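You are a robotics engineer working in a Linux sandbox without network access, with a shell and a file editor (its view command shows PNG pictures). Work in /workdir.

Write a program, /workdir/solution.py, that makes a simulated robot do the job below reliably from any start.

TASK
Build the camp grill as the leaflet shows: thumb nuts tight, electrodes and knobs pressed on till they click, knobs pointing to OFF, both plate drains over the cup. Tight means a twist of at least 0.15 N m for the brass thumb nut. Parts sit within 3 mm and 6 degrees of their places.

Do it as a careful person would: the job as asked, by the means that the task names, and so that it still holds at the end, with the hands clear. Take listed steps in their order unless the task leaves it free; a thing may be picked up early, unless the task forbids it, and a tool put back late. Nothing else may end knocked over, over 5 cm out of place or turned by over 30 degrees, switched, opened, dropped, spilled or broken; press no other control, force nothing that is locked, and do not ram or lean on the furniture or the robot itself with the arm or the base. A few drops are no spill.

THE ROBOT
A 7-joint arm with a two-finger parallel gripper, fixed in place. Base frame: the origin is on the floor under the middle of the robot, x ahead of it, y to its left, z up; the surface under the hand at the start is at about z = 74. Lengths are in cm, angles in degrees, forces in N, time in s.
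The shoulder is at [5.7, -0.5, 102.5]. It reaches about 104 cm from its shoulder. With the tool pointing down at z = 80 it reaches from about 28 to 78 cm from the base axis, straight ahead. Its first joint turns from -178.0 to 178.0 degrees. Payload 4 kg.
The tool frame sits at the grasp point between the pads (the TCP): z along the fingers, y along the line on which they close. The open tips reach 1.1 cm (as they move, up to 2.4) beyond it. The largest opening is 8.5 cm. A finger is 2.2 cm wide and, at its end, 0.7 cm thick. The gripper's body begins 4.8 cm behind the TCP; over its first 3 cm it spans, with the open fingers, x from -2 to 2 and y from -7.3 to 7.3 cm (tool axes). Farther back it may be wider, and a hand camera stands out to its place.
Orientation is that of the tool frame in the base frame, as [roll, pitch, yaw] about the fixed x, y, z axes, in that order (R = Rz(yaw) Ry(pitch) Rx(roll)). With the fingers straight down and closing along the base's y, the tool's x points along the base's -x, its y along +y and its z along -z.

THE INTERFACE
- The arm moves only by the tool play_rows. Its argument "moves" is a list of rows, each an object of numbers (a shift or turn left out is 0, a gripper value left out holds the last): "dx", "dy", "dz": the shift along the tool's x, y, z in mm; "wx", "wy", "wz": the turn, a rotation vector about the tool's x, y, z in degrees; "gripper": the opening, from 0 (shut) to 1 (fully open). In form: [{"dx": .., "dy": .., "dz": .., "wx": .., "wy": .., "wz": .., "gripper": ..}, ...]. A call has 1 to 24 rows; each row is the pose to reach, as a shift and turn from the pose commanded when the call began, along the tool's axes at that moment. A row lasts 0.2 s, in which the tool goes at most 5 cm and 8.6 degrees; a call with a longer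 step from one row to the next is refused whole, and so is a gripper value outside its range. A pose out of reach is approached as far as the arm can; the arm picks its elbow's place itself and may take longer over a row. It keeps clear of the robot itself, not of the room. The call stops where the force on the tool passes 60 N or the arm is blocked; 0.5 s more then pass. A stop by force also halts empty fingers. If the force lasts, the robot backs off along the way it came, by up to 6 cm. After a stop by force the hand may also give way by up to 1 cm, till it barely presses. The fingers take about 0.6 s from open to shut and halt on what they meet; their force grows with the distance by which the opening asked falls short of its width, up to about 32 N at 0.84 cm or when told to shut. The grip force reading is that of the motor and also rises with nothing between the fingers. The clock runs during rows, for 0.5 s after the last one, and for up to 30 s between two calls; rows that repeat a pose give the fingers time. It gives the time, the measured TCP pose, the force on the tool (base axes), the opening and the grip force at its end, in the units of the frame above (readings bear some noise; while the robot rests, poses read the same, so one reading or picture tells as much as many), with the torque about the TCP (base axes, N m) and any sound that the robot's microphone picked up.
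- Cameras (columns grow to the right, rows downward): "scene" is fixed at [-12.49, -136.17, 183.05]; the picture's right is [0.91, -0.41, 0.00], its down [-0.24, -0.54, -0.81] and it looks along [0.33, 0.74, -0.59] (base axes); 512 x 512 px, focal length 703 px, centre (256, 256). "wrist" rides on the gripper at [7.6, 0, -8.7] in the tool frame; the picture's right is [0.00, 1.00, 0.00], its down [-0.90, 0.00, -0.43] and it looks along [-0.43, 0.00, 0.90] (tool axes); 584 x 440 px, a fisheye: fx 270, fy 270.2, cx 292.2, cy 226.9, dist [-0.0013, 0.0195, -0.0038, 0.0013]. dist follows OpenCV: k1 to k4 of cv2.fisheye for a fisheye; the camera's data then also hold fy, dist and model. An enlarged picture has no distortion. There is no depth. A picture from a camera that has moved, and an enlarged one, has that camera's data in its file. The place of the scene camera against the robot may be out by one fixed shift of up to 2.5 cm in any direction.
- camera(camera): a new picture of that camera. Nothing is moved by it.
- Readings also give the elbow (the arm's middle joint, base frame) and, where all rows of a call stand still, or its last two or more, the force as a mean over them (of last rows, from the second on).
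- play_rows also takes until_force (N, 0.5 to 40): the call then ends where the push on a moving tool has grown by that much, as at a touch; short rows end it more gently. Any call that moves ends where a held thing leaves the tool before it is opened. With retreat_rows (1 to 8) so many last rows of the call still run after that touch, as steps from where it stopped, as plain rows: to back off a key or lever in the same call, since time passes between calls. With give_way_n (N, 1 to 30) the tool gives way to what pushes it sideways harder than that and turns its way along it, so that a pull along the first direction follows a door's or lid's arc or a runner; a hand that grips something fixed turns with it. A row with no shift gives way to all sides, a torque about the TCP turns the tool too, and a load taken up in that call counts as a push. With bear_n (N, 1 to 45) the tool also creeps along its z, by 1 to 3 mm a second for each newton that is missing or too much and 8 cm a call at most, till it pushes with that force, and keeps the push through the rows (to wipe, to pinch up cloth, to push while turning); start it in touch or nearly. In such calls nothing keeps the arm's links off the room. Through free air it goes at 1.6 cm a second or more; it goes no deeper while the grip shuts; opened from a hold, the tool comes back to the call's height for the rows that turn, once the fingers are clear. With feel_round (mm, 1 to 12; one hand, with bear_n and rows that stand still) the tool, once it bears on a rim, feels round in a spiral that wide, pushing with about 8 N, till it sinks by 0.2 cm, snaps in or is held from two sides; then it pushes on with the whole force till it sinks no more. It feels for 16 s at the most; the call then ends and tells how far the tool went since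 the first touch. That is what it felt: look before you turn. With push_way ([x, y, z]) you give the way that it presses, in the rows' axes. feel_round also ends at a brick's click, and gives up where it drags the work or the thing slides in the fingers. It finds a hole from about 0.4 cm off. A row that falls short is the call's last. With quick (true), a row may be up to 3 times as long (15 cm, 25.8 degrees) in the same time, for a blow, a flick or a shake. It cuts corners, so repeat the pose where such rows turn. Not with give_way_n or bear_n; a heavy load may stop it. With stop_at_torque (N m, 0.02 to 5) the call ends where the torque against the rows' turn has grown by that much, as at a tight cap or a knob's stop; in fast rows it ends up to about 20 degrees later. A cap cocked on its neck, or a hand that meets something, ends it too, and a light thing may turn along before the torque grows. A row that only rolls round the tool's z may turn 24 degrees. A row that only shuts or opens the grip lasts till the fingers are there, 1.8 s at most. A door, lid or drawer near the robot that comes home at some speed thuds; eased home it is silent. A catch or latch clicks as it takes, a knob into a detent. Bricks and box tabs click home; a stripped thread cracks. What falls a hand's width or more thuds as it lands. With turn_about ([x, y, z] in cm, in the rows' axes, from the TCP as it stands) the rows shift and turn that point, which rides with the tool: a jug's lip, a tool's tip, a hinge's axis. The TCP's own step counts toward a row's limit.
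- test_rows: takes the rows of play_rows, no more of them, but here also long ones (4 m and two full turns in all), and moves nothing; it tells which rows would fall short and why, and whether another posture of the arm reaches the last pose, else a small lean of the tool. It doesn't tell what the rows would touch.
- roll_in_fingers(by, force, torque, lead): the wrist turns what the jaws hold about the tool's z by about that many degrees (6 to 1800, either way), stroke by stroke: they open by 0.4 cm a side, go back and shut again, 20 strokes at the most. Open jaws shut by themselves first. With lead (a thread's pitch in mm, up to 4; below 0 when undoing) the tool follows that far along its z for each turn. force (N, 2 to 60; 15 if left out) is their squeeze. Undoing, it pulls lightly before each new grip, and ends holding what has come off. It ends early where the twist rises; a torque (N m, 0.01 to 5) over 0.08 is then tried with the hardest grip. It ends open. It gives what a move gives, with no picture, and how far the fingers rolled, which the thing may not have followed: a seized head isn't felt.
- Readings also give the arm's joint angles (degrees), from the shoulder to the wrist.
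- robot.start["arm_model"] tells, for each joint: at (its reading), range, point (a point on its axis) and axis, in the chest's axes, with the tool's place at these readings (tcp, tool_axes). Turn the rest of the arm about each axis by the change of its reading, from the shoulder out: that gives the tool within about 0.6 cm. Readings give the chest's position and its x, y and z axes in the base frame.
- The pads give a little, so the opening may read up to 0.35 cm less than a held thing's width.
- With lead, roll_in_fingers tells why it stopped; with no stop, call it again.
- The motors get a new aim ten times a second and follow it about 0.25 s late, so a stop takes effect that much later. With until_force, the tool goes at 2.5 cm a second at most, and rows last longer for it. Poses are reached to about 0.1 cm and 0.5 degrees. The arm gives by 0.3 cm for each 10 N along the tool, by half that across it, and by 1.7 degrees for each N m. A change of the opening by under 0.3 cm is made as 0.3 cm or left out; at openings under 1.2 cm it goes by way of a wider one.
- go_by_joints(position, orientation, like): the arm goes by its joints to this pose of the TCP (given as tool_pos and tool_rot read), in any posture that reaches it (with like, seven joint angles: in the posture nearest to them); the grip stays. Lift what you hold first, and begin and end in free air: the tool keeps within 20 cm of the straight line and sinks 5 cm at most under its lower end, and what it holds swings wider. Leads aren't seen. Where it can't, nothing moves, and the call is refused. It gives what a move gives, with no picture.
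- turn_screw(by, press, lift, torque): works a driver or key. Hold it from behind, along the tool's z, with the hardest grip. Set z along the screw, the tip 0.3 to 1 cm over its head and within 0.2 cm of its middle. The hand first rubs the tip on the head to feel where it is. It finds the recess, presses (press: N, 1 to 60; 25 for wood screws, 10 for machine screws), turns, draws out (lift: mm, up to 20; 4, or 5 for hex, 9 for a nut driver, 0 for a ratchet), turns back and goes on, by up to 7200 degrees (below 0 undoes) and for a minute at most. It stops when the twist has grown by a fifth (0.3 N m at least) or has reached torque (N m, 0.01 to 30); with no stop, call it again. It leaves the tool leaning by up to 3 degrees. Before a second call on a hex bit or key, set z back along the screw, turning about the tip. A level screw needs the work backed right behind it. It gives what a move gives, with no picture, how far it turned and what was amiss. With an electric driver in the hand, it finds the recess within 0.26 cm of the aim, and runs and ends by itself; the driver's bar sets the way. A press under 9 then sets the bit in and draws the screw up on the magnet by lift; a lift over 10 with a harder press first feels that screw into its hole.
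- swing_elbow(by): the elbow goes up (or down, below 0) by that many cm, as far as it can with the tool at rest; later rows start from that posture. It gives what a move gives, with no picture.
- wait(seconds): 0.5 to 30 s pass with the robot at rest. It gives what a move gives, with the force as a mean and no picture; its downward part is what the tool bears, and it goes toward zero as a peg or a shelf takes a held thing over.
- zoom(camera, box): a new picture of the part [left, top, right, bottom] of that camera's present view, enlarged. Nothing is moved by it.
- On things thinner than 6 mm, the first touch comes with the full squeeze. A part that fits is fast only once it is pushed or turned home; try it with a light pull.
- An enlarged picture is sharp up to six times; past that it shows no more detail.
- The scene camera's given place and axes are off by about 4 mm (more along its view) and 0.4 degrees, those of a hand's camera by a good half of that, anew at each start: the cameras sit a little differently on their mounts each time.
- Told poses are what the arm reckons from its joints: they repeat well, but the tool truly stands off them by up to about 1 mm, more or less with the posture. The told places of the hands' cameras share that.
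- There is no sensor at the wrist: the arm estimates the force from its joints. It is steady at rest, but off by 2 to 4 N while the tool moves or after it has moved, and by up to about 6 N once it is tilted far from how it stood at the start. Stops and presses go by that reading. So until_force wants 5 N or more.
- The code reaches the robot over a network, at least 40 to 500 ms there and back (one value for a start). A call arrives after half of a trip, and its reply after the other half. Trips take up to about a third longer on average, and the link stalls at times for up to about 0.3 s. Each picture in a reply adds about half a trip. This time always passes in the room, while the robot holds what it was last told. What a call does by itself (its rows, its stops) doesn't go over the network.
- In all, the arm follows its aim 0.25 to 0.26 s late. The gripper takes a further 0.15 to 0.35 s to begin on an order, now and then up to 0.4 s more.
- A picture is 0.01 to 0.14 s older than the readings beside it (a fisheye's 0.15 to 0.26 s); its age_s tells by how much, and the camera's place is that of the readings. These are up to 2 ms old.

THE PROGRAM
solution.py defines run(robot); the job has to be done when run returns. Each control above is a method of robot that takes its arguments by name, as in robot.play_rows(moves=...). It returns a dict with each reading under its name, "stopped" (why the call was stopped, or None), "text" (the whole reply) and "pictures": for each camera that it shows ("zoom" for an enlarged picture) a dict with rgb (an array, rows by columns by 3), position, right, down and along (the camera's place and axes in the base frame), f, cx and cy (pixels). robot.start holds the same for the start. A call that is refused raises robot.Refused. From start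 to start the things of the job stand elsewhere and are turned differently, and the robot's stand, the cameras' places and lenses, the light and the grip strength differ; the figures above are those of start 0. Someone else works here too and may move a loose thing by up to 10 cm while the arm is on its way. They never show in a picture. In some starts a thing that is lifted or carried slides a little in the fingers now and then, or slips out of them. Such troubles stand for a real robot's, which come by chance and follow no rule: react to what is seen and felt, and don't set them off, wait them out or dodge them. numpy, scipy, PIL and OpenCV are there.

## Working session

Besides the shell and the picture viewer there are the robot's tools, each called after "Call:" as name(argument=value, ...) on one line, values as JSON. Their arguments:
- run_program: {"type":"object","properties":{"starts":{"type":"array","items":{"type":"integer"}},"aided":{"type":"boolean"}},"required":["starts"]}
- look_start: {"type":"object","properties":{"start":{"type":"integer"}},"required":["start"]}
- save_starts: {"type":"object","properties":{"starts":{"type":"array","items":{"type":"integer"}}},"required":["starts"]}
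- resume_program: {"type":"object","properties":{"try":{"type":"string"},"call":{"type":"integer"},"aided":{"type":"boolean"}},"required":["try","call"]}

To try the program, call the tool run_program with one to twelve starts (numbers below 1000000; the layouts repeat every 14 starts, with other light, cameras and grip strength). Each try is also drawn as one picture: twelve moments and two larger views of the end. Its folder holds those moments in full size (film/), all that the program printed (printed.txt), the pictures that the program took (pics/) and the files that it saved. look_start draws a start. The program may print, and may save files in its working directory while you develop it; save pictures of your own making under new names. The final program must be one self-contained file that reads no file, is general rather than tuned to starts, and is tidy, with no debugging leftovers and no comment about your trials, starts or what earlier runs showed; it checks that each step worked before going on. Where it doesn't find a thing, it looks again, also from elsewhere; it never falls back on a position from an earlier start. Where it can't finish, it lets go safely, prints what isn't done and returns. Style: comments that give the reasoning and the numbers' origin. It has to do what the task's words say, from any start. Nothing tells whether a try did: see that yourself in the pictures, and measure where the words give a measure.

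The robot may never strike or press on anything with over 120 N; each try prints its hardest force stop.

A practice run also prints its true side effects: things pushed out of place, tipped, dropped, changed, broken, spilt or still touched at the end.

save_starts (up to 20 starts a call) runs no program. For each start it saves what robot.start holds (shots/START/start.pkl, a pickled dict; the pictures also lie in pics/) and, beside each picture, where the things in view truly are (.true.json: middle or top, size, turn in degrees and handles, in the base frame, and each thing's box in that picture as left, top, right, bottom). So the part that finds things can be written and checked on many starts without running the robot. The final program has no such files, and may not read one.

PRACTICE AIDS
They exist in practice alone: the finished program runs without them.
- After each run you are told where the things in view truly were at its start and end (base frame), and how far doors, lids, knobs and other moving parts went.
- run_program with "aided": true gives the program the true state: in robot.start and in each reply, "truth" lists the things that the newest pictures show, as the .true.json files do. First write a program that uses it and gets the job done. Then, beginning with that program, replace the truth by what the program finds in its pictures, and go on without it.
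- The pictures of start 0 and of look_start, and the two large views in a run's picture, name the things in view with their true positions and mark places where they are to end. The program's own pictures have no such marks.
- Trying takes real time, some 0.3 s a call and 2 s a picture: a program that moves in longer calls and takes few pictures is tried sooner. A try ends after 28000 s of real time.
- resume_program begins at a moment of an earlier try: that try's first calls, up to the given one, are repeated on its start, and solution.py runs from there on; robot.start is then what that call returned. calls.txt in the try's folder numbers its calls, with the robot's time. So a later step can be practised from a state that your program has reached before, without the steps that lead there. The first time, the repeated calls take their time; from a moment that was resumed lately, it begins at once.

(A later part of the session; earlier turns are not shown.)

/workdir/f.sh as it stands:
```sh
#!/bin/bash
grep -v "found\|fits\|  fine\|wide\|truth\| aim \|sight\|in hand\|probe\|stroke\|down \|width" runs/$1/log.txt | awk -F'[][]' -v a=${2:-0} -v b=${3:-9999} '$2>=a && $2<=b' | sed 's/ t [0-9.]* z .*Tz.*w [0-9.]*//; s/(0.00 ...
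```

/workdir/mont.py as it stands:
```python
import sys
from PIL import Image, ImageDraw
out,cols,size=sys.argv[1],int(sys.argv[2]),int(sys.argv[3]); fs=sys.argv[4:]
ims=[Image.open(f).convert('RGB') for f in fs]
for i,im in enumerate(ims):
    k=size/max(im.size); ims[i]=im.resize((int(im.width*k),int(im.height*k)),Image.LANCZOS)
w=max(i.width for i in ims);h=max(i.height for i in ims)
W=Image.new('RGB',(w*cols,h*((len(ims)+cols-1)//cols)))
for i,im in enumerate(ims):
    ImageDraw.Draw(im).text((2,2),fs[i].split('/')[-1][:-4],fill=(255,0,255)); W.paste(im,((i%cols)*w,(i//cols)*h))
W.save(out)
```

```bash
cd /workdir && cat src/c_arm.py src/h_fallen.py
```

```text
# ---------------------------------------------------------------- the arm

class Trouble(Exception):
    """A step did not work out; the caller may look again and retry."""


class Kinematics:
    """The arm as two links in an upright plane with the elbow up, used to plan only poses that it can take."""

    def __init__(self, start):
        model = start['arm_model']
        chest = pose(np.array(start['chest axes']).T, start['chest position'])
        points, axes = apply(chest, model['point']), unit(np.array(model['axis']) @ chest[:3, :3].T)
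        self.limits = np.array(model['range'])
        self.column = points[0] * [1, 1, 0]
        self.shoulder = self.column + points[1, 2] * EZ
        self.upper, self.fore = abs((points[3] - points[1]) @ axes[2]), abs((points[5] - points[3]) @ axes[4])
        self.hand = abs((apply(chest, model['tcp']) - points[5]) @ axes[6])

    def polar(self, T):
        """A tool pose as bearing, radius and height about the first joint, lean (2) and the camera's heading.

        Straight lines in these numbers go round the robot and never cross the last joint's end stop.
        """
        bearing = heading(T[:3, 3] - self.column)
        R = rot(EZ, -bearing) @ T[:3, :3]
        lean = align(-EZ, R[:, 2])
        radius = np.linalg.norm((T[:3, 3] - self.column)[:2])
        return np.array([bearing, radius, T[2, 3], *rotvec(lean)[:2], heading(lean.T @ R[:, 0])])

    def from_polar(self, v):
        lean = Rotation.from_rotvec([v[3], v[4], 0], degrees=True).as_matrix()
        return pose(rot(EZ, v[0]) @ lean @ hand_down(v[5]), self.column + v[1] * towards(v[0]) + v[2] * EZ)

    def joints(self, T):
        """The joint angles for a tool pose, or None where the wrist is out of the links' reach."""
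        wrist = T[:3, 3] - self.hand * T[:3, 2] - self.shoulder
        span = np.linalg.norm(wrist)
        if not abs(self.upper - self.fore) < span < self.upper + self.fore:
            return None
        elbow = np.degrees(np.arccos((span ** 2 - self.upper ** 2 - self.fore ** 2) / (2 * self.upper * self.fore)))
        shoulder = angle(wrist, EZ) - np.degrees(np.arccos((span ** 2 + self.upper ** 2 - self.fore ** 2) / (2 * self.upper * span)))
        R = (rot(EZ, heading(wrist)) @ rot(EY, shoulder + elbow)).T @ T[:3, :3]
        return np.array([heading(wrist), shoulder, 0, elbow, -heading(R[:, 2]), angle(R[:, 2], EZ), heading(R[2])])

    def ease(self, T):
        """How many degrees the tightest joint has left; the elbow should also stay bent by 15 degrees, and ahead of the shoulder."""
        joints = self.joints(T)
        if joints is None:
            return -99.0
        turn = self.polar(T)[5]
        joints[6] = turn + wrap(joints[6] - turn)
        # The arm may hold its elbow out sideways, which takes up some of the last joint's range.
        return min(np.min([joints - self.limits[:, 0], self.limits[:, 1] - joints] - 8 * np.eye(7)[6]),
                   joints[1], joints[3] - 15, 100 - abs(joints[4]), 176 - abs(turn))


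class Arm:
    """Moves and pictures in terms of the pads' true pose, which is the told one times a fixed offset."""

    def __init__(self, robot):
        self.robot = robot
        self.model = Kinematics(robot.start)
        self.offset, self.mount = np.eye(4), np.eye(4)
        self.holding = 0.0  # the width of what is held
        self.clicked = False
        self.read(robot.start)
        self.lens = Picture(robot.start['pictures']['wrist'])
        self.camera = inv(self.told) @ self.lens.told

    def read(self, reply, aim=None):
        self.reply = reply
        self.told = pose(Rotation.from_euler('xyz', reply['tool_rot'], degrees=True).as_matrix(), reply['tool_pos'])
        self.width = reply['grip_width']
        self.clicked |= any(line.startswith('heard') and ('snap' in line or 'click' in line) for line in reply['text'].splitlines())
        # Rows count from the pose last commanded, which differs from the one read while something pushes on the hand.
        self.aim = self.pose if aim is None else aim

    @property
    def pose(self):
        return self.told @ self.offset

    def play(self, poses, opening=None, **options):
        moves = []
        for T in poses:
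            step = self.offset @ inv(self.aim) @ T @ inv(self.offset)
            moves.append(dict(zip(('dx', 'dy', 'dz', 'wx', 'wy', 'wz'), np.r_[10 * step[:3, 3], rotvec(step)].round(4).tolist())))
            if opening is not None:
                moves[-1]['gripper'] = float(np.clip(opening / FULL_OPENING, 0, 1))
        reply = self.robot.play_rows(moves=moves, **options)
        self.read(reply, None if reply['stopped'] or 'out of reach' in reply['text'] or 'bear_n' in options else poses[-1])
        if self.holding and ('left the tool' in reply['text'] or self.width < 0.4 * self.holding):
            self.holding = 0.0
            raise Trouble('it slipped out of the fingers')
        return reply

    def follow(self, path, speed=1.0, opening=None, strict=True):
        """Goes through free air along finely spaced poses, gathering and losing speed over three rows."""
        # A row may be 5 cm and 8.6 degrees long; a tenth is kept in hand for the arm's own errors.
        rows = np.cumsum([0] + [max(np.linalg.norm((b - a)[:3, 3]) / 4.5, np.linalg.norm(rotvec(inv(a) @ b)) / 7.6) / speed + 1e-6
                                for a, b in zip(path, path[1:])])
        cuts = np.linspace(0, rows[-1], int(rows[-1] // 17) + 2)
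        for start, end in zip(cuts, cuts[1:]):
            count = next(n for n in range(1, 99) if sum(min(1, (i + 1) / 3, (n - i) / 3) for i in range(n)) >= end - start)
            steps = np.cumsum([min(1, (i + 1) / 3, (count - i) / 3) for i in range(count)])
            places = np.interp(start + steps / steps[-1] * (end - start), rows, np.arange(len(path)))
            poses = [between(path[int(x)], path[min(int(x) + 1, len(path) - 1)], x % 1) for x in places]
            reply = self.play(poses + poses[-1:] * int(end == rows[-1]), opening)
            if reply['stopped'] or (strict and 'out of reach' in reply['text']):
                raise Trouble(f"the arm was stopped on its way: {reply['stopped'] or 'out of reach'}")
        # The joints stick and slip by some 0.4 mm about the command, anew in each move, so only a share of a small error lasts.
        self.aim = between(self.aim, self.pose, 0.4 if near(self.aim, self.pose, 0.25, 1) else 1)

    def go(self, T, speed=1.0, strict=True):
        self.follow([between(self.aim, T, t) for t in np.linspace(0, 1, 25)], speed, strict=strict)

    def push(self, T, force, pace):
        """Goes straight on, by `pace` cm a row, till the push has grown by `force`."""
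        start = self.aim
        count = int(np.clip(max(np.linalg.norm((T - start)[:3, 3]) / pace, np.linalg.norm(rotvec(inv(start) @ T)) / 6) + 1, 1, 23))
        stopped = self.play([between(start, T, (i + 1) / count) for i in range(count)], until_force=force)['stopped']
        if stopped:  # the command then lies on the line, as far along as the tool got
            way = (T - start)[:3, 3]
            self.aim = between(start, T, (self.pose - start)[:3, 3] @ way / (way @ way + 1e-4))
        return stopped

    def touch(self, T, force=6.0, pace=0.45):
        """Goes straight on till something is in the way; returns by how many cm it fell short.

        The force reading wanders by 4 N, so a stop counts only if a second push gets no further.
        """
        way, short = unit((T - self.pose)[:3, 3]), np.inf
        while True:
            stopped = self.push(T, force, pace)
            before, short = short, float((T - self.pose)[:3, 3] @ way)
            if not stopped or short < 0.12 or before - short < 0.12:
                return short
            pace = min(pace, 0.2)

    def drag(self, path):
        """Bears down with 7 N and draws the hand along a level path; sideways it gives way well before the box would slide, at 15 N."""
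        path, places = [shifted(T, (self.aim - path[0])[:3, 3]) for T in path], np.linspace(0, len(path) - 1.001, 21)
        self.play(path[:1] * 2 + [between(*path[int(x):int(x) + 2], x % 1) for x in places],
                  bear_n=7, give_way_n=9, push_way=(-self.aim[2, :3]).tolist())

    def grip(self, opening):
        self.holding = 0.0
        self.play([self.aim], opening)

    def raise_elbow(self):
        """The arm lets its elbow drift sideways as the hand rolls; upright, it has the reach that was planned for."""
        if abs(self.reply['joint angles'][2]) > 25:
            self.read(self.robot.swing_elbow(by=30))

    def reset(self, T):
        """Goes to a pose by the joints, which brings the elbow back into the upright plane."""
        told = T @ inv(self.offset)
        self.read(self.robot.go_by_joints(position=told[:3, 3].tolist(), like=self.model.joints(told).tolist(),
                                          orientation=Rotation.from_matrix(told[:3, :3]).as_euler('xyz', degrees=True).tolist()))

    def look(self, points=None):
        """A wrist picture, enlarged round these points if there are any."""
        if points is None:
            data = self.robot.camera(camera='wrist')['pictures']['wrist']
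        else:
            self.lens.told, self.lens.mount = self.told @ self.camera, self.mount
            pixels, size = self.lens.pixel(points), np.array(self.lens.rgb.shape[1::-1])
            low, high = (np.clip(x, 0.12 * size, 0.88 * size) for x in (pixels.min(0), pixels.max(0)))
            half = np.maximum((high - low) / 2 + 6, size / 12)  # more than six times shows no more detail
            box = np.r_[np.maximum((low + high) / 2 - half, 0), np.minimum((low + high) / 2 + half, size)]
            data = self.robot.zoom(camera='wrist', box=box.tolist())['pictures']['zoom']
        picture = Picture(data, self.mount)
        picture.blockers = [(hand_shape(round(self.width, 1)), self.pose, 0.08)]
        return picture


# ---------------------------------------------------------------- setting a fallen part right

def across(point, width, axis=EZ, step=10):
    """Pinches on a round part, all about its axis."""
    return [(point, rot(axis, turn) @ EX, width, 0) for turn in range(0, 180, step)]


# Where a part can be pinched, however it lies: the middle between the pads, the closing line, the width, and a cost.
PINCHES = {
    'nut': across((0, 0, 1.35), 2.27, step=30) + [((0, 0, 1.0), EZ, 2.0, 1)],
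    'knob': across((0, 0, 0.5), 3.82) + [((0, 0, 2.25), EX, 1.14, 1), ((0, 0, 1.375), EZ, 2.75, 1)],
    'electrode': across((0, 0, 0.85), 1.3) + [((0, 0, 0.35), EZ, 3.3, 3)],
    'burner': [(*pinch[:3], abs(y + 0.9) / 2) for y in (-0.9, -3.5, 1.8, -6) for pinch in across((0, y, 0), 1.8, EY)],
    # Across the whole tent; or on its skirt, on its roof, or from the roof to the skirt's edge.
    'tent': [((s * x, y, z), (s * axis[0], 0, axis[1]), width, cost + abs(y) / 2) for y in (0, -2, 2, -3.8, 3.8)
             for x, z, axis, width, cost in ((0, 0.6, (1, 0), 4.82, 0), (2.31, 0.4, (1, 0), 0.2, 3), (1.2, 1.51, (0.41, 0.91), 0.2, 2),
                                             (2.3, 0.55, (0.41, 0.91), 1.06, 4)) for s in (1, -1)[:1 + (x > 0)]],
    'cup': [((0, 0, z), axis, width, abs(z - 1.8)) for z in (1.8, 2.6, 1.0) for axis, width in ((EX, 5.6), (EY, 3.8))] +
           [(s * half * axis + 2.8 * EZ, axis, 0.28, 2) for s in (-1, 1) for axis, half in ((EX, 2.66), (EY, 1.76))],
}
# The ways in which a part can rest: one of its axes and that axis's angle from upright; by how many degrees it may be off when it is
# let go; and how many more moves it then takes till it lies as it came. The hand turns a part by little over a quarter turn in one move.
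RESTS = {
    'nut': [(EZ, 0, 10, 0), (EZ, 90, 15, 1), (EZ, 180, 20, 2)],
    'knob': [(EZ, 0, 35, 0), (EZ, 135, 15, 1.2), (EZ, 90, 8, 1), (EZ, 180, 8, 2)],
    'electrode': [(EZ, 90, 25, 0)],
    'burner': [(EZ, 0, 12, 0), (EY, 0, 1.5, 1), (EY, 90, 10, 2)],
    'tent': [(EZ, 0, 25, 0), (EY, 0, 2.5, 1), (-EY, 0, 2.5, 1), (EZ, 157, 35, 2)],
    'cup': [(EZ, 0, 15, 0), (EZ, 180, 15, 2)] + [(s * axis, 0, 15, 1) for s in (-1, 1) for axis in (EX, EY)],
}
ATTITUDES = np.array([rot(EX, roll) @ hand_down(0) @ rot(EY, lean) for roll in np.arange(-30, 31, 1.5) for lean in np.arange(-45, 61, 1.5)])
MOVE_COST = 20


class Pinch:
    """A grasp made to measure for a part as it lies."""

    def __init__(self, T, width, slack):
        self.pose, self.width, self.gap = T, width, round(min(width + slack, FULL_OPENING), 1)


def steadied(thing):
    """A small part's tilt is seen only to some 6 degrees; so one that is that near to a way of resting is taken to rest so."""
    T = thing.pose
    for axis, tilt, _, _ in RESTS[thing.kind] if thing.shape.radius < 4 else ():
        own = T[:3, :3] @ axis
        if 0 < abs(angle(own, EZ) - tilt) < 8:
            T = turned(T, rot(np.cross(own, EZ), angle(own, EZ) - tilt), thing.middle)
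    # An electrode is round, so any side of it may be taken for its top.
    return T @ flat_pose(0, 0, 0, heading(T[2]) + 90) if thing.kind == 'electrode' else T


def pinches(relief, thing, in_reach):
    """Each way to take a part as it lies, as (cost, pinch), with the pads as far onto it as there is room for."""
    # Rubber pads still hold a round part when they stop an eighth of its width short of its middle.
    fits = sorted(itertools.product((0.9, 0.6, 0.3, 0.1, -0.12), (0, -0.5, 0.5), (0.9, 0.5)), key=lambda x: 2 * abs(x[1]) - 3 * x[0] - 3 * x[2])

    def clear(pinch):
        tool, points = thing.pose @ pinch.pose, np.r_[finger_cloud(pinch.gap), WRIST_CLOUD]
        return relief.above(apply(tool, finger_cloud(round(pinch.width, 1))), 0.0) > 0.03 and \
            all(relief.room(T, pinch.gap) is not None for T in (tool, backed(tool))) and \
            all(thing.shape.gap(apply(pinch.pose, points - back * EZ)).min() > 0.12 for back in np.linspace(0, RUN_UP, 4))

    for (point, axis, width, extra), side in itertools.product(PINCHES.get(thing.kind, ()), (-1, 1)):
        y = side * thing.pose[:3, :3] @ unit(axis)
        down = unit(y[2] * y - EZ)
        for z in [rot(y, lean) @ down for lean in np.arange(-45, 61, 7.5)] if abs(y[2]) < 0.7 else ():
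            R = np.c_[np.cross(y, z), y, z]
            for depth, aside, slack in fits if in_reach(pose(R, thing.middle - tip(width) * z)) else ():
                depth *= min(width, 4) if depth < 0 else 1
                pinch = Pinch(inv(thing.pose) @ pose(R, apply(thing.pose, point) + R @ (aside, 0, depth - tip(width))), width, slack)
                if (depth > 0 or 1 < width < 5) and clear(pinch):
                    yield extra + 2 * abs(aside) + 3 * (1.8 - depth - slack) + 20 * max(0, -depth) + 6 * abs(y[2]) + angle(z, -EZ) / 30, pinch
                    break


@functools.lru_cache(16)
def hand_depths(opening):
    """How far the hand needs room under the TCP in each of the ATTITUDES."""
    return np.maximum(0.1 - (finger_cloud(opening) @ ATTITUDES[:, 2].T).min(0), 2.1 - (WRIST_CLOUD @ ATTITUDES[:, 2].T).min(0))


def best_rest(thing, pinch):
    """How a part that is held so is best set down: the cost, and its pose over the origin. It may have to fall the last 1 cm."""
    ups = ATTITUDES[:, 2] @ pinch.pose[:3, :3].T
    depths = -((thing.shape.corners - pinch.pose[:3, 3]) @ ups.T).min(0)
    fall = (hand_depths(pinch.gap) - depths).clip(0)
    costs = np.full(len(ups), np.inf)
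    for axis, tilt, play, moves in RESTS[thing.kind]:
        off = np.abs(np.degrees(np.arccos((ups @ axis).clip(-1, 1))) - tilt) / play
        costs = np.minimum(costs, np.where((off < 1) & (fall < 1), MOVE_COST * moves + 4 * off + 4 * fall + 3 * (1 + ATTITUDES[:, 2, 2]), np.inf))
    i = costs.argmin()
    T = pose(ATTITUDES[i], (depths[i] + fall[i]) * EZ) @ inv(pinch.pose)
    return costs[i], shifted(T, -apply(T, thing.shape.middle) * (1, 1, 0))


def righting(world, model, thing):
    """A move that gets a fallen part out of where it is and nearer to lying as it came, in a list that is empty if there is none."""
    relief, rng = world.relief(thing), np.random.default_rng(thing.mishaps)
    # After a mishap the costs are shuffled a little, so that the same pinch is not tried over and over.
    taken = sorted(((cost + effort(model, relief, thing.pose @ pinch.pose, pinch.gap) + 2 * thing.mishaps * rng.random(), pinch)
                    for cost, pinch in pinches(relief, thing, lambda tool: model.ease(tool) > 0)), key=lambda x: x[0])
    spots = [flat_pose(*spot, yaw) for spot in bare_spots(world, model, relief, thing) for yaw in range(0, 360, 30)]
    options = [(cost + more, pinch, [spot @ T for spot in spots]) for cost, pinch in taken for more, T in [best_rest(thing, pinch)]]
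    best = np.inf, None, []
    for cost, pinch, ends in sorted(options, key=lambda x: x[0]):
        if cost < best[0] - 1:
            ends = [(effort(model, relief, T @ pinch.pose, pinch.gap), T) for T in ends
                    if T[2, :3] @ pinch.pose[:3, 2] < -0.45 and fits_in(relief, thing.kind, T, 0.4)]
            best = min([best] + [(cost + more, pinch, ends) for more, _ in ends], key=lambda x: x[0])
    _, pinch, ends = best
    if not ends:
        return []
    # It is set down facing such that the hand can also take it for the move after that.
    later, empty = Thing(thing.kind, ends[0][1]), Relief([], world.edge)
    nexts = [] if best_rest(thing, pinch)[0] < MOVE_COST else \
        sorted(((cost + best_rest(later, other)[0], other) for cost, other in pinches(empty, later, lambda tool: True)), key=lambda x: x[0])[:60]
    end = min(ends, key=lambda end: end[0] + min([99] + [cost + effort(model, relief, end[1] @ other.pose, other.gap) for cost, other in nexts]))[1]
    return [Move(pinch, thing.pose, end, None)]


# A guard that lies flat gives the fingers no hold till its top edge juts out over the table's: by 2.6 cm, of which the pads take 2.
# Two fingertips far apart slide it there. They press 1.2 cm behind its middle, and can turn it by 10 degrees in each 2.5 cm.
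FLAT = pose(rot(EX, 90), (0, 4, 0.15))  # the middle over the origin, the top edge toward -y
PRESSES = [pose(hand_down(way), (0, 1.2, 0.3 + tip(FULL_OPENING))) for way in (90, -90)]
TOW_ORIGIN, TOW_STEP, TOW_SIZE = np.array([-60, 1.4, 0]), np.array([2.5, 2.5, 10]), (49, 26, 36)


def laid_flat(world, guard):
    """The pose under a guard's middle that goes with FLAT."""
    return flat_pose(*guard.middle[:2], world.level, heading(guard.pose[:3, 2]) + 90)


def tow_costs(world, model, relief, kind, places):
    """What it costs to slide a guard through each of these places; all is allowed at some price, since it has to start where it lies."""
    def spread(points):
        return points @ places[:, :3, :3].transpose(0, 2, 1) + places[:, None, :3, 3]

    def hits(points, margin):
        return (relief.under(points, margin) > points[..., 2]).mean(1)

    sheet, middles = spread(apply(FLAT, thing_cloud(kind)) + 0.2 * EZ), places[:, :3, 3]
    hand = np.r_[finger_cloud(FULL_OPENING)[::60], WRIST_CLOUD[::20]]
    cramped = np.min([hits(spread(apply(press, hand)), 1.6) for press in PRESSES], axis=0) > 0
    reach = np.linalg.norm(middles - model.column - world.level * EZ, axis=1)
    return 1 + 30 * hits(sheet, 1.6) + 600 * hits(sheet, 0.0) + 30 * cramped + 10 * (abs(reach - 49) - 20).clip(0) + 6 * ~world.on_table(middles, -6)


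def tow(world, model, guard, goal):
    """The hand's poses for the next stretch of a flat guard's cheapest way to the table's edge; none if it cannot be slid so."""
    relief, start = world.relief(guard), laid_flat(world, guard)
    if guard.kind not in GUARDS or (np.percentile(guard.corners[:, 2], (0, 100)) > world.level + np.array([0.4, 2.2])).any():
        return []
    nodes = np.indices(TOW_SIZE).reshape(3, -1).T
    places = np.array([world.edge @ flat_pose(x, y, 0, turn) for x, y, turn in TOW_ORIGIN + TOW_STEP * nodes])
    costs = np.concatenate([tow_costs(world, model, relief, guard.kind, some) for some in np.array_split(places, 20)])
    steps = np.array([step for step in itertools.product((-1, 0, 1), repeat=3) if any(step[:2])])
    onto = np.array([np.ravel_multi_index((nodes + step).T, TOW_SIZE, ('clip', 'clip', 'wrap')) for step in steps]).T
    weights = costs[onto] * np.linalg.norm(steps * (1, 1, 0.7), axis=1)
    first = np.linalg.norm((places - start)[:, :2], axis=(1, 2)).argmin()
    totals, before = dijkstra(csr_matrix((weights.ravel(), onto.ravel(), len(steps) * np.arange(len(nodes) + 1))), True, first, True)
    there, ends = holds(model, relief, guard.kind, goal, True), []
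    for i in np.flatnonzero((nodes[:, 1] == 0) & (abs(wrap(10 * nodes[:, 2])) <= 10)):
        here = holds(model, relief, guard.kind, places[i] @ FLAT, fallen=True)
        ends += [(totals[i] + 4 * (here[k][0] + there[k][0]), i) for k in here if k in there]
    way = [min(ends)[1]] if ends else []
    while way and first not in (way[0], before[way[0]]):
        way.insert(0, before[way[0]])
    # The last few steps are a stretch of their own, so that the guard is seen once more before it gets to the edge.
    way = [start, *places[way if len(way) < 5 else way[:-3][:9]]]
    stretches = [list(itertools.takewhile(lambda T: np.isfinite(effort(model, relief, T, FULL_OPENING)), (T @ press for T in way))) for press in PRESSES]
    stretch = max(stretches, key=len)
    return stretch if len(stretch) > 1 else []


def shove(world, model, thing):
    """For a part that the hand cannot get round: the first and last pose of a stroke with shut fingertips that draws it into the open."""
    relief, whole, rng = world.relief(thing), world.relief(), np.random.default_rng(thing.mishaps)
    points, tips = apply(thing.pose, thing_cloud(thing.kind)), finger_cloud(0.0)
    bearing, presses = heading(thing.middle - model.column), []
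    for point, turn, lean in itertools.product(thing.middle + lattice(0.2 * thing.shape.radius, *[0.6 * thing.shape.radius] * 2, 0),
                                               range(-150, 151, 30), (0, 20, 40)):
        R = rot(EZ, bearing) @ rot(EY, -lean) @ hand_down(turn)
        T = pose(R, point - tip(0) * R[:, 2])
        T = shifted(T, -whole.above(apply(T, tips), 0.0) * EZ)
        if relief.above(apply(T, tips), 0.4) > 0.1 and thing.shape.gap(apply(inv(thing.pose) @ T, tips[tips[:, 2] > 1.5])).min() < 0.3:
            off_middle = np.linalg.norm(point - thing.middle) / thing.shape.radius
            presses.append((8 * off_middle + lean / 10 + effort(model, relief, T, 0.0) + 2 * thing.mishaps * rng.random(), T))
    presses, strokes = [T for cost, T in sorted(presses, key=lambda x: x[0]) if np.isfinite(cost)], []
    sunk = min(0, relief.above(points, 0.0)) - 0.3
    for far, way in itertools.product((2.5, 5, 8, 12), rng.permutation(12) * 30):
        stages = np.outer(np.arange(0.5, far + 0.1, 0.5), towards(way))
        climb = np.ceil(max(0, *(sunk - relief.above(points + by, 0.0) for by in stages)))
        if world.on_table(thing.middle + stages[-1], -4):
            strokes += itertools.islice(((climb, T, stages[-1]) for T in presses[:40]
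                                         if all(np.isfinite(effort(model, relief, shifted(T, by), 0.0)) for by in stages[::-2])), 1)
    strokes = [(T, by) for climb, T, by in strokes if climb == min(stroke[0] for stroke in strokes)]

    def opens_up(by):
        later = Thing(thing.kind, shifted(thing.pose, 0.7 * by))  # it lags behind the fingers
        if thing.kind in GUARDS and tow_costs(world, model, relief, thing.kind, laid_flat(world, later)[None])[0] < 10:
            return True
        return any(pinches(relief, later, lambda tool: model.ease(tool) > 0)) or holds(model, relief, thing.kind, later.pose, fallen=True)

    if not strokes:
        raise Trouble(f'the hand cannot get at the {thing.kind}')
    T, by = next((stroke for stroke in strokes if opens_up(stroke[1])), strokes[-1])
    return [T, shifted(T, by)]
```

```bash
cd /workdir && cat src/f_plans.py; cat probe_part.py
```

```text
# ---------------------------------------------------------------- grasps, and the moves that take a thing to its place

class Grasp:
    """A tool pose in a thing's frame, on a part of it that is `width` across. `cost` ranks it among the others."""

    def __init__(self, point, camera_heading, lean, width, lowest, cost=0.0, rest=np.eye(4), final=True, roll=0.0, slack=0.9):
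        # A lean turns the tool about the closing line, above 0 with the camera up. The pads' lowest corner comes down
        # to `lowest`, and the stretch of the pads that lies at the point's height is centred on the point.
        R = hand_down(camera_heading) @ rot(EY, lean)
        end, ahead = tip(width), towards(camera_heading)
        outline = np.array([(-1.1, 0, end - PAD_LENGTH), (-1.1, 0, end), (1.1, 0, end), (1.1, 0, end - PAD_LENGTH)]) @ R.T
        outline = np.linspace(outline, np.roll(outline, -1, axis=0), 80).reshape(-1, 3)
        lift = lowest - outline[:, 2].min()
        along = outline[np.abs(outline[:, 2] + lift - point[2]) < 0.03] @ ahead
        place = np.array([point[0], point[1], lift]) - (along.min() + along.max()) / 2 * ahead
        self.pose = inv(rest) @ turned(pose(R, place), rot(ahead, roll), np.array(point))
        self.width, self.final, self.roll = width, final, abs(roll)
        self.gap = width + slack  # the opening on the way in and out
        self.cost = cost + abs(lean) / 10 + abs(roll) / 3


def plate_grasps(s):
    """A side wall is pinched down to the plate's floor, abreast of its weight. The inner one is free only for the first plate."""
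    walls = [((-s * 7.4, 0.6, 1.9), 90, 0), ((s * 7.4, 0.6, 1.9), 90, 6)] + [((0, 9.35, 1.9), 0, 10)] * (s > 0)  # ribs run up to the back wall
    return [Grasp(point, way + turn, lean, 0.35, 1.1, cost + abs(lean) / 10)
            for point, way, cost in walls for turn in (0, 180) for lean in (0, 10, -10, 20, 30)]


def guard_grasps():
    return [Grasp((-lean / 15, 0, 7.0), 0, lean, 0.3, 6.0, abs(lean) / 30, slack=1.9) for lean in (0, 15, -15, 30, 40)]


# Grasps that are not `final` cannot set the part into the grill; they serve to fetch it from afar or to turn it.
GRASPS = {
    'burner': [Grasp((0, y, 0), way, lean, 1.8, lowest, cost + (y < -1) * 2 + (way < 0) * 2, roll=roll) for y in (-0.9, -3) for way in (90, -90)
               for lean in (0, -12, 12, -25, 25) for roll, lowest, cost in ((0, -0.65, 0), (0, -0.4, 1), (-6, -0.4, 1), (6, -0.4, 1))],
    'nut': [Grasp((0, 0, 1.5), 0, 0, 2.15, 0.95)] + [Grasp((0, 0, 1.3), 0, lean, 2.15, 0.3, final=False) for lean in (-15, 15, 30, 42, 54)],
    # Lying, the electrode is taken from over its pin, so that the hand is still above it once it stands.
    'electrode': [Grasp((0, y, 0.65), -90 * np.sign(lean), lean, 1.3, 0.12, cost - abs(lean) / 10, LYING)
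                  for lean, y, cost in ((-40, 1.2, 1), (-35, 1.25, 1.5), (50, 1.05, 1), (57, 1.05, 1.5))] +
                 [Grasp((0, 0.85, 0.65), way, lean, 1.3, 0.15, 0, LYING, False) for way in (90, -90) for lean in (0, -15, 15, 30, 42)] +
                 [Grasp((0, 0, 1.0), 0, lean, 1.3, 0.3) for lean in (0, 12, 24)] +
                 [Grasp((0, 0.85, 0.65), way, 0, 1.3, 0.35, 0, LYING, False, roll) for way in (90, -90) for roll in (-10, 10)],
    'tent': [Grasp((0, y, 0.7), 90, lean, 4.82, lowest, abs(y) / 2 + cost, slack=slack) for y in (0, -1.6, 1.6) for lean in (0, -12, 15, 30)
             for lowest, slack, cost in ((0.15, 1.0, 0), (0.4, 0.6, 4))],
    'knob': [Grasp((0, -0.1, 2.3), way, lean, 1.14, 1.78, final=abs(lean) < 20) for way in (90, -90) for lean in (0, 15, 30)] +
            [Grasp((0, 0, 0.6), way, lean, 3.82, 0.15, 2, final=False) for way in range(0, 360, 45) for lean in (0, 20, 35, 48)],
    'cup': [Grasp((0, 0, 3.0), 90, lean, 5.6, 2.3) for lean in (0, 12)] +
           [Grasp((0, 0, 2.5), way, lean, width, 1.5, 1, final=False) for way, width in ((90, 5.6), (0, 3.8)) for lean in (0, 20, 35, 48)],
    'flat plate': plate_grasps(1), 'ribbed plate': plate_grasps(-1),
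    'back guard': guard_grasps(), 'side guard': guard_grasps(),
    # First the rack's outer cheeks, with the pads' tips stopping short of the guard behind; then the inner ones, for when it is empty.
    'rack': [Grasp((x, y, 1.4), 90, lean, 1.6, 0.15) for x in (-4, 4) for lean, y in ((30, -5.15), (42, -5.3))] +
            [Grasp((x, y, 1.5), 90, lean, 1.6, 0.8, final=False) for x in (-4, 4) for y in (-1.75, 1.75) for lean in (0, 15, 30, 42)],
}
# How many turns about its own z leave a thing the same.
TWINS = {'nut': 6, 'electrode': 24, 'tent': 2, 'cup': 2, 'back guard': 2, 'side guard': 2, 'rack': 2}
HOVER = 7.0
RUN_UP = 4.0  # the fingers come at a fallen part along their own length, from this far

# One pick and place. `base` is the box or the wooden block where the part ends up in one of them, and None on the table.
Move = collections.namedtuple('Move', 'grasp start end base')


def backed(tool):
    return shifted(tool, -RUN_UP * tool[:3, 2])


def effort(model, relief, tool, opening):
    """What it costs to have the hand at a pose, for being near things or near the joints' limits; infinite where it cannot be."""
    ease = min(model.ease(tool), model.ease(shifted(tool, HOVER * EZ)))
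    room = relief.room(tool, opening) if ease > 0 else None
    return np.inf if room is None else 4 * (0.8 - room) + max(0, 25 - ease) / 6 + abs(model.polar(tool)[5]) / 300


def holds(model, relief, kind, place, final=False, fallen=False):
    """For each grasp that works on a thing at this place: its cost there, and the twin of the pose that goes with it."""
    count, found = TWINS.get(kind, 1), {}
    # A guard has 4 degrees of play in its rack and its clips; leaning it by 3 lets the arm reach 2 cm further.
    place, leans = (upright(place), (0, -3, 3)) if kind in GUARDS and angle(place[:3, 2], EZ) < 8 else (place, (0,))
    twins = [(place @ pose(rot(EZ, 360 * k / count) @ rot(EX, lean)), abs(lean)) for k in range(count) for lean in leans]
    for index, grasp in enumerate(GRASPS[kind]):
        for T, extra in twins if grasp.final or not final else ():
            tool = T @ grasp.pose
            roll = abs(angle(tool[:3, 1], EZ) - 90)
            if tool[2, 2] < 0.1 and relief.room(backed(tool), grasp.gap) is not None if fallen else roll < grasp.roll + 7.5 and tool[2, 2] < -0.5:
                cost = grasp.cost / 2 + extra + effort(model, relief, tool, grasp.gap) + fallen * roll / 15
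                if cost < found.get(index, (np.inf,))[0]:
                    found[index] = cost, T
    return found


def bare_spots(world, model, relief, thing):
    """Four places in easy reach with room for the fingers, preferably where the table was seen to be free of unlisted things."""
    reach, spots = np.linalg.norm((world.bare - model.column)[:, :2], axis=1), []
    disc = np.concatenate([circle(0, 0, 0.1, r) for r in np.arange(0, min(thing.shape.radius, 3.5) + 3, 1.5)])
    for spot in world.bare[np.argsort(np.abs(reach - 56) + 0.15 * np.linalg.norm(world.bare - thing.middle, axis=1) + 10 * ~world.plain)]:
        if len(spots) < 4 and all(np.linalg.norm(spot - other) > 9 for other in spots) and relief.above(spot + disc, 1.6) > 0:
            spots.append(spot)
    return spots


def fits_in(relief, kind, T, margin=0.8):
    return relief.above(apply(T, thing_cloud(kind)), margin) > -0.2


def resting_places(world, model, relief, thing):
    """Where a thing may be set down on its way, to be taken afresh: on the table, or an electrode in the block."""
    rest = LYING if thing.kind == 'electrode' else flat_pose(0, 0, -thing.shape.corners[:, 2].min())
    spots = [] if thing.kind in GUARDS else bare_spots(world, model, relief, thing)
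    places = [flat_pose(*spot, heading(spot - model.column) + yaw) @ rest for spot in spots for yaw in range(0, 360, 45)]
    # Slanting pads reach a little below the electrode's shoulder, so it is left to sink the last bit by itself.
    holes = [(stand.pose @ flat_pose(x, 0, BLOCK_TOP + 0.5), stand) for stand in world.all('block') for x in (-BLOCK_HOLE_X, BLOCK_HOLE_X)]
    return [(T, None) for T in places if fits_in(relief, thing.kind, T, 1.6)] + \
        [(T, stand) for T, stand in holes if thing.kind == 'electrode' and relief.above(T[None, :3, 3], 0.4) > 0]


def plan(world, model, thing, goal):
    """The cheapest chain of moves that brings a thing to its goal, as (cost, moves); each move costs 6 by itself."""
    relief = world.relief(thing)
    here, there = holds(model, relief, thing.kind, thing.pose, fallen=thing.fallen), holds(model, relief, thing.kind, goal, True)

    def joined(so_far, taken, set_down, base):
        cost, i = min(((taken[i][0] + set_down[i][0] + 6, i) for i in taken if i in set_down), default=(np.inf, None))
        return so_far[0] + cost, [] if i is None else so_far[1] + [Move(GRASPS[thing.kind][i], taken[i][1], set_down[i][1], base)]

    def cheapest(chains):
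        return min(chains, key=lambda chain: chain[0])

    best = joined((0, []), here, there, world.box)
    if best[0] > 13 and here and there:
        stops = [(holds(model, relief, thing.kind, T), base) for T, base in resting_places(world, model, relief, thing)]
        once = [joined((0, []), here, *stop) for stop in stops]
        twice = [cheapest(joined(chain, before[0], *stop) for chain, before in zip(once, stops)) for stop in stops]
        best = cheapest([best] + [joined(chain, stop[0], there, world.box) for chain, stop in zip(once + twice, stops * 2)])
    return best if np.isfinite(best[0]) else (np.inf, [])


def pair_up(world, model, places):
    """Pairs the loose parts of a step with its open places, as (cost, part, index of the place); 99 stands for no way."""
    loose = world.loose(dict(places))
    costs = {(thing, i): min(99, plan(world, model, thing, world.box.pose @ T)[0])
             for thing in loose for i, (kind, T) in enumerate(places) if thing.kind == kind}
    pairings = [[(costs.get((thing, i), 999), thing, i) for i, thing in enumerate(order)] for order in itertools.permutations(loose, len(places))]
    return sorted(min(pairings, key=lambda pairs: sum(pair[0] for pair in pairs)), key=lambda pair: pair[0])


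def nearer_place(world, model, rack, guards):
    """The shortest clear slide of the rack after which the hand reaches all of its guards, as a move."""
    relief = world.relief(rack, *guards)
    here = holds(model, relief, 'rack', rack.pose, True)
    points = np.concatenate([apply(thing.pose, thing_cloud(thing.kind)) for thing in [rack] + guards]) + 0.1 * EZ
    home = heading(model.column - rack.middle)
    slides = itertools.product(range(6, 27, 2), range(-75, 76, 15), range(-45, 46, 15))
    for far, way, turn in sorted(slides, key=lambda x: x[0] + abs(x[2]) / 4 + abs(x[1]) / 50):
        T = shifted(turned(rack.pose, rot(EZ, turn), rack.middle), far * towards(home + way))
        if all(any(model.ease(shifted(T @ inv(rack.pose) @ upright(guard.pose) @ half @ grasp.pose, HOVER * EZ)) > 0
                   for grasp in GRASPS[guard.kind][:3] for half in HALF_TURNS) for guard in guards[::-1]) and \
                all(relief.above(apply(between(rack.pose, T, t) @ inv(rack.pose), points), 1.6) > 0 for t in np.linspace(0.3, 1, 8)):
            there = holds(model, relief, 'rack', T)
            for i in sorted(here, key=lambda i: here[i][0]):
                if i in there:
                    return Move(GRASPS['rack'][i], here[i][1], T @ inv(rack.pose) @ here[i][1], None)
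    raise Trouble('the rack cannot be brought into reach')


def way_home(world, model, rack, home):
    """The slide that takes the empty rack furthest back to where it stood, now that the guards are up; after a mishap, the next best."""
    relief, slides = world.relief(rack), []
    for i, (cost, start) in holds(model, relief, 'rack', rack.pose).items():
        grasp, end = GRASPS['rack'][i], min((home @ T for T in HALF_TURNS), key=lambda T: angle(T[:3, 0], start[:3, 0]))
        for share in (0.25, 0.5, 0.75, 1):
            cost = max(cost, effort(model, relief, between(start, end, share) @ grasp.pose, grasp.gap))
            slides += [(cost - 20 * share, Move(grasp, start, between(start, end, share), None))] if np.isfinite(cost) else []
    if not slides:
        raise Trouble('the hand cannot get at the rack')
    return sorted(slides, key=lambda slide: slide[0])[rack.mishaps % len(slides)][1]


# The leaflet's steps 2 to 9: the parts of each, with their poses in the box's frame.
STEPS = {
    'burners on their studs': [('burner', flat_pose(s * BURNER_X, STUD_Y - TAB_HOLE_Y, BURNER_Z)) for s in (-1, 1)],
    'thumb nuts tight': [('nut', flat_pose(s * BURNER_X, STUD_Y, BURNER_Z + 0.2)) for s in (-1, 1)],
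    'electrodes clicked in': [('electrode', flat_pose(s * SOCKET_X, SOCKET_Y, SOCKET_TOP)) for s in (-1, 1)],
    'heat tents on their saddles': [('tent', flat_pose(s * BURNER_X, 0.11, SADDLE_TOP)) for s in (-1, 1)],
    'knobs clicked on at OFF': [('knob', flat_pose(s * STEM_X, STEM_Y, DECK_TOP + 0.53)) for s in (-1, 1)],
    'drip cup in its recess': [('cup', flat_pose(0, RECESS_Y, RECESS_FLOOR))],
    'plates draining over the cup': [(kind, flat_pose(s * 7.7, 2.08, RIM_TOP - 0.8)) for kind, s in (('flat plate', -1), ('ribbed plate', 1))],
    'wind guards in their clips': [('back guard', flat_pose(0, BACK_SLOT_Y, CLIP_FLOOR))] +
                                  [('side guard', flat_pose(s * SIDE_SLOT_X, SIDE_SLOT_Y, CLIP_FLOOR, 90)) for s in (-1, 1)],
}


# ---- dev harness
import pickle, traceback, time
class Proxy:
    def __init__(s,r): s.r=r; s.n=0; s.start=r.start; s.Refused=r.Refused; s.truth=[]
    def __getattr__(s,k):
        f=getattr(s.r,k)
        def g(**a):
            s.n+=1; r=f(**a); s.truth=r.get('truth') or s.truth
            if k not in('zoom','camera'): open('replies.txt','a').write(f"[{s.n}] {k} {len(a.get('moves',()))} { {x:y for x,y in a.items() if x not in ('moves','position','like','orientation')} } {line(r)}\n")
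            return r
        return g
P=None
def fmt(x):
    if isinstance(x,(float,np.floating)): return f'{x:.2f}'
    if isinstance(x,(tuple,list,np.ndarray)): return '('+' '.join(fmt(y) for y in x)+')'
    return str(x)
def log(*a):
    t=f'[{P.n}] '+' '.join(map(fmt,a)); open('log.txt','a').write(t+'\n')
    if a[0]=='TROUBLE' and 'practice' not in t: print(t[:80],flush=True)
def line(r):
    extra=[l[:110].replace('the force on the tool changed by as much as was asked; the commanded pose now lies on the row','F') for l in r['text'].split('\n') if not l.split(':')[0] in ('clock','tool_pos','tool_rot','ft_force','ft_torque','grip_width','gripper_force','joint angles','elbow','chest position','chest axes','mean force') and not l.startswith('joints allow')]
    return ' '.join(map(fmt,(r['clock'],r['tool_pos'],r['tool_rot'],'F',r['ft_force'],'T',r['ft_torque'],'w',r['grip_width'],'J',np.round(r['joint angles']).astype(int),extra)))
def brief(arm):
    r=arm.reply; return ' '.join(map(fmt,('t',r['clock'],'z',r['tool_pos'][2],'F',r['ft_force'],'Tz',r['ft_torque'][2],'w',r['grip_width'],'heard'*('heard' in r['text']),'S'*bool(r['stopped']))))
_fit=fit; LAST={}; INSIDE=[]
def fit(shape,T,pictures,*a,**k):
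    r=_fit(shape,T,pictures,*a,**k)
    if len(pictures)<3 and not INSIDE and all(p.dist is None for p in pictures):
        name=[n for n,s in SHAPES.items() if s is shape]
        for p in pictures:
            LAST[P.n]=LAST.get(P.n,0)+1
            if LAST[P.n]>8: continue
            im=(255*(p.rgb/255.)**.7).astype(np.uint8)[...,::-1].copy(); e=Edges(shape,r[0],p,0,5000,k.get('keep'))
            for (u,v),s in zip(e.pixels,e.support()): cv2.circle(im,(int(u*16),int(v*16)),12,(0,255,0) if s>.4 else (255,0,255),-1,cv2.LINE_AA,4)
            cv2.imwrite(f'o{P.n:04d}_{LAST[P.n]}_{(name+["x"])[0].replace(" ","")}.jpg',im)
    return r
_locate=Scout.locate
def locate(self,thing,T,pictures,freedom,pivot=None,*a,**k):
    r=_locate(self,thing,T,pictures,freedom,pivot,*a,**k)
    names={id(s):n for n,s in SHAPES.items()}
    pickle.dump((P.n,thing.kind,T,freedom,pivot,r,self.arm.pose,self.arm.width,[(p.told,p.mount,[(names.get(id(s)),B,g) for s,B,g in p.blockers]) for p in pictures]),open('fits.pkl','ab'))
    return r
Scout.locate=locate
import sys,os,re
START=int(re.findall(r'start(\d+)',os.getcwd())[-1]); RNG=np.random.default_rng(START); ARMED=[False]
_search=search
def search(kind,pictures,world,middle,span,*a):
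    t0=time.process_time(); f=_search(kind,pictures,world,middle,span,*a); ims=[]
    for p in pictures:
        im=(255*(p.rgb/255.)**.7).astype(np.uint8)[...,::-1].copy()
        if f:
            e=Edges(SHAPES[kind],f[0][1].pose,p,0,5000)
            for (u,v),s in zip(e.pixels,e.support()): cv2.circle(im,(int(u*16),int(v*16)),12,(0,255,0) if s>.4 else (255,0,255),-1,cv2.LINE_AA,4)
        ims.append(cv2.resize(im,None,fx=440/im.shape[0],fy=440/im.shape[0]))
    im=np.concatenate(ims,1); cv2.putText(im,f"{P.n} {kind} {f[0][0] if f else 0:.2f}",(5,25),0,.8,(0,255,255),2); cv2.imwrite(f's{P.n:04d}_{"wide" if span>2 else "close"}.jpg',im)
    pickle.dump((P.n,kind,middle,span,a,[(t.kind,t.pose,t.placed) for t in world.things],world.level,world.wood,world.table,world.bare,world.plain,
        [dict(jpg=cv2.imencode('.jpg',p.rgb,[1,97])[1],told=p.told,mount=p.mount,focal=p.focal,centre=p.centre,hand=p.blockers[0][1]) for p in pictures],[(s,t.pose) for s,t in f],P.truth),open('searches.pkl','ab'))
    tr=[(np.round(t['centre'],1),t.get('tilt')) for t in P.truth if kind.split()[0] in t['name'] and np.linalg.norm(np.subtract(t['centre'],middle)[:2])<span+8]
    log('  truth',tr,'cpu',time.process_time()-t0)
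    return f
_follow=Arm.follow
def follow(self,path,speed=1.0,opening=None,strict=True):
    if ARMED[0] and speed==0.5 and self.holding:
        ARMED[0]=False; k=int(RNG.integers(1,len(path)-1)); _follow(self,path[:k+1],speed)
        w=self.width; self.holding=0.0; b=path[min(k+3,len(path)-1)]; a=self.aim
        self.play([between(a,b,t) for t in (.25,.5,.75,1)],w+0.8); self.grip(0)
        log('DROP',k,len(path),self.pose[:3,3]); raise Trouble('practice drop')
    _follow(self,path,speed,opening,strict)
Arm.follow=follow
_sits=Job.sits
def sits(self,thing,local):
    r=_sits(self,thing,local); box=[t for t in P.truth if 'fire box' in t['name']]
    if box:
        B=flat_pose(*box[0]['centre'],box[0]['yaw'])
        log('  TRUE',[(t['name'][:4],apply(inv(B),t['centre'])[:2],t['tilt']) for t in P.truth if thing.kind.split()[0] in t['name'] and np.linalg.norm(t['centre']-thing.middle)<3],'meant',(inv(self.world.box.pose)@self.move.end)[:3,1:3].T)
    return r
Job.sits=sits
_run=run; ALL=list(STEPS)
def tolerant(robot,chance):
    job=Job(robot); job.survey()
    for step,places in STEPS.items():
        places=list(places); digit=str(2+ALL.index(step))
        while places:
            ARMED[0]=digit in chance; log('==',step,len(places))
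            try: job.persist(dict(places),job.fill_one,places)
            except (Trouble,robot.Refused) as e:
                print('GAVE UP',step,e); log('GAVE UP',step,str(e)); job.attempt(job.free_hand); break
            except Exception:
                traceback.print_exc(); log('CRASH',traceback.format_exc()); job.attempt(job.free_hand); break
    if job.rack_home is not None: job.persist((),job.return_rack)
    job.rise(12)
def run(robot):
    global P,TRIES
    P=Proxy(robot); t0=time.time(); only,chance=CFG.get(START,CFG.get('*',((),'')))
    for i,k in list(enumerate(STEPS)):
        if only and str(i+2) not in only: del STEPS[k]
    if only: TRIES=4
    try: tolerant(P,chance) if only else _run(P)
    except Exception: traceback.print_exc()
    print('calls',P.n,'real',round(time.time()-t0),'cpu',round(time.process_time()))
```

```bash
cd /workdir && W=170 ./f.sh 040_start16 30 70; ls runs/040_start16 | head -50
```

```text
[32] inspect back guard (0.10 -0.13 0.01) (-3.08 -1.48 -0.20) 0.70
[43] landed -0.54 (0.01 -0.01)  
[48] landed -0.43 (0.02 -0.04)  
[53] landed -0.54 (0.07 -0.02)  
[58] landed -0.49 (0.02 -0.00)  
[63] landed -0.55 (0.02 -0.05)  
[68] landed -0.57 (0.04 -0.01)  
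calls.txt
film
film.png
fits.pkl
log.txt
o0027_1_x.jpg
o0032_1_backguard.jpg
o0032_2_backguard.jpg
o0041_1_backguard.jpg
o0041_2_backguard.jpg
o0041_3_box.jpg
o0041_4_box.jpg
o0041_5_box.jpg
o0046_1_backguard.jpg
o0046_2_backguard.jpg
o0046_3_box.jpg
o0046_4_box.jpg
o0046_5_box.jpg
o0051_1_backguard.jpg
o0051_2_backguard.jpg
o0051_3_box.jpg
o0051_4_box.jpg
o0051_5_box.jpg
o0056_1_backguard.jpg
o0056_2_backguard.jpg
o0056_3_box.jpg
o0056_4_box.jpg
o0056_5_box.jpg
o0061_1_backguard.jpg
o0061_2_backguard.jpg
o0061_3_box.jpg
o0061_4_box.jpg
o0061_5_box.jpg
o0066_1_backguard.jpg
o0066_2_backguard.jpg
o0066_3_box.jpg
o0066_4_box.jpg
o0066_5_box.jpg
o0071_1_backguard.jpg
o0071_2_backguard.jpg
o0071_3_box.jpg
o0071_4_box.jpg
o0071_5_box.jpg
o0076_1_backguard.jpg
o0076_2_backguard.jpg
o0076_3_box.jpg
o0076_4_box.jpg
o0076_5_box.jpg
o0081_1_backguard.jpg
o0081_2_backguard.jpg
```

```bash
cd /workdir && sed -n '/^\[3[0-9]\]/p;/^\[4[0-9]\]/p' runs/040_start16/log.txt | cut -c1-200; sed -n '/^\[3[3-9]\]/p;/^\[4[0-5]\]/p' runs/040_start16/replies.txt | cut -c1-220; python3 mont.py pics/m.jpg 2 700 runs/040_start16/o0032_1_backguard.jpg runs/040_start16/o0032_2_backguard.jpg runs/040_start16/o0041_1_backguard.jpg runs/040_start16/o0041_2_backguard.jpg
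```

```text
[32] fits (0.70) (1)
[32] inspect back guard (0.10 -0.13 0.01) (-3.08 -1.48 -0.20) 0.70
[34] down 0.04 (0.05 0.05 0.04)
[35] width 0.29 36.60
[41] in hand (0.14 0.09 0.39) (0.30 -2.31 -0.26) 0.76 0.00
[41] sight (-0.01 -0.00 0.08) 0.05 0.53
[42] aim (0 0) (0.02 0.01 3.27) (0.02 -0.41 0.30)
[43] landed -0.54 (0.01 -0.01) t 115.00 z 86.39 F (2.20 1.00 -1.30) Tz 0.00 w 0.32  
[46] in hand (-0.01 -0.01 0.01) (-0.06 -0.01 0.10) 0.71 0.00
[46] sight (0.01 -0.02 0.04) 0.03 0.52
[47] aim (0 0) (0.04 -0.04 3.21) (0.18 -0.06 -0.26)
[48] landed -0.43 (0.02 -0.04) t 125.30 z 86.47 F (3.30 -0.60 0.70) Tz -0.03 w 0.32  
[33] play_rows 5 {} 91.80 (50.57 50.98 89.93) (179.70 -0.20 25.80) F (0.50 -0.60 -1.20) T (0.11 0.06 -0.14) w 2.21 J (48 60 -3 35 3 85 -24) ()
[34] play_rows 16 {'until_force': 6.0} 95.60 (50.69 51.05 83.06) (-179.90 -0.20 25.40) F (-0.20 0.20 0.00) T (-0.14 -0.02 -0.28) w 2.21 J (48 63 -3 42 3 75 -24) ()
[35] play_rows 1 {} 96.80 (50.60 51.01 82.98) (180.00 -0.10 25.50) F (-0.70 0.20 -1.00) T (-0.18 -0.28 -0.28) w 0.29 J (48 63 -3 42 3 75 -24) ()
[36] play_rows 4 {'until_force': 8} 98.40 (50.64 51.04 84.59) (180.00 -0.20 25.50) F (-0.50 0.10 -1.70) T (0.01 -0.38 -0.26) w 0.29 J (48 62 -3 41 3 77 -24) ()
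[37] play_rows 4 {} 100.40 (50.63 51.03 86.12) (180.00 -0.10 25.50) F (-0.40 0.10 -3.40) T (-0.11 -0.22 -0.23) w 0.29 J (48 61 -3 39 3 80 -24) ()
[38] play_rows 12 {} 103.50 (59.12 31.93 91.57) (-179.80 -0.10 57.00) F (-0.80 0.20 -2.50) T (-0.13 -0.08 -0.11) w 0.29 J (26 49 -10 56 8 76 22) ()
[39] play_rows 13 {} 106.70 (60.22 10.10 91.59) (-179.70 0.20 93.50) F (-0.40 0.30 -1.50) T (-0.09 0.07 -0.16) w 0.29 J (0 41 -20 74 14 68 73) ()
[40] play_rows 7 {'until_force': 8} 108.80 (62.69 10.27 89.87) (179.80 0.00 93.50) F (-0.40 -0.20 -1.80) T (-0.16 -0.28 -0.16) w 0.29 J (0 45 -19 70 15 68 73) ()
[42] play_rows 6 {} 111.50 (60.15 9.89 90.20) (179.30 -2.30 93.70) F (0.70 0.10 -0.80) T (0.03 -0.24 -0.13) w 0.32 J (-3 41 -21 77 13 63 74) ()
[43] play_rows 15 {'until_force': 5} 115.00 (60.14 9.87 86.39) (179.50 -2.40 93.50) F (2.20 1.00 -1.30) T (-0.10 -0.27 0.00) w 0.32 J (-2 44 -20 80 14 58 74) ()
[44] play_rows 8 {} 117.20 (60.17 9.94 90.15) (179.80 -2.50 93.30) F (0.80 -1.20 -1.80) T (0.06 0.03 -0.16) w 0.32 J (-3 41 -21 77 13 64 74) ()
[45] play_rows 6 {'until_force': 8} 119.00 (62.61 10.10 90.38) (179.80 -2.50 93.30) F (0.00 -0.90 -2.20) T (0.11 -0.14 -0.36) w 0.32 J (-2 44 -21 70 13 67 75) ()
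```

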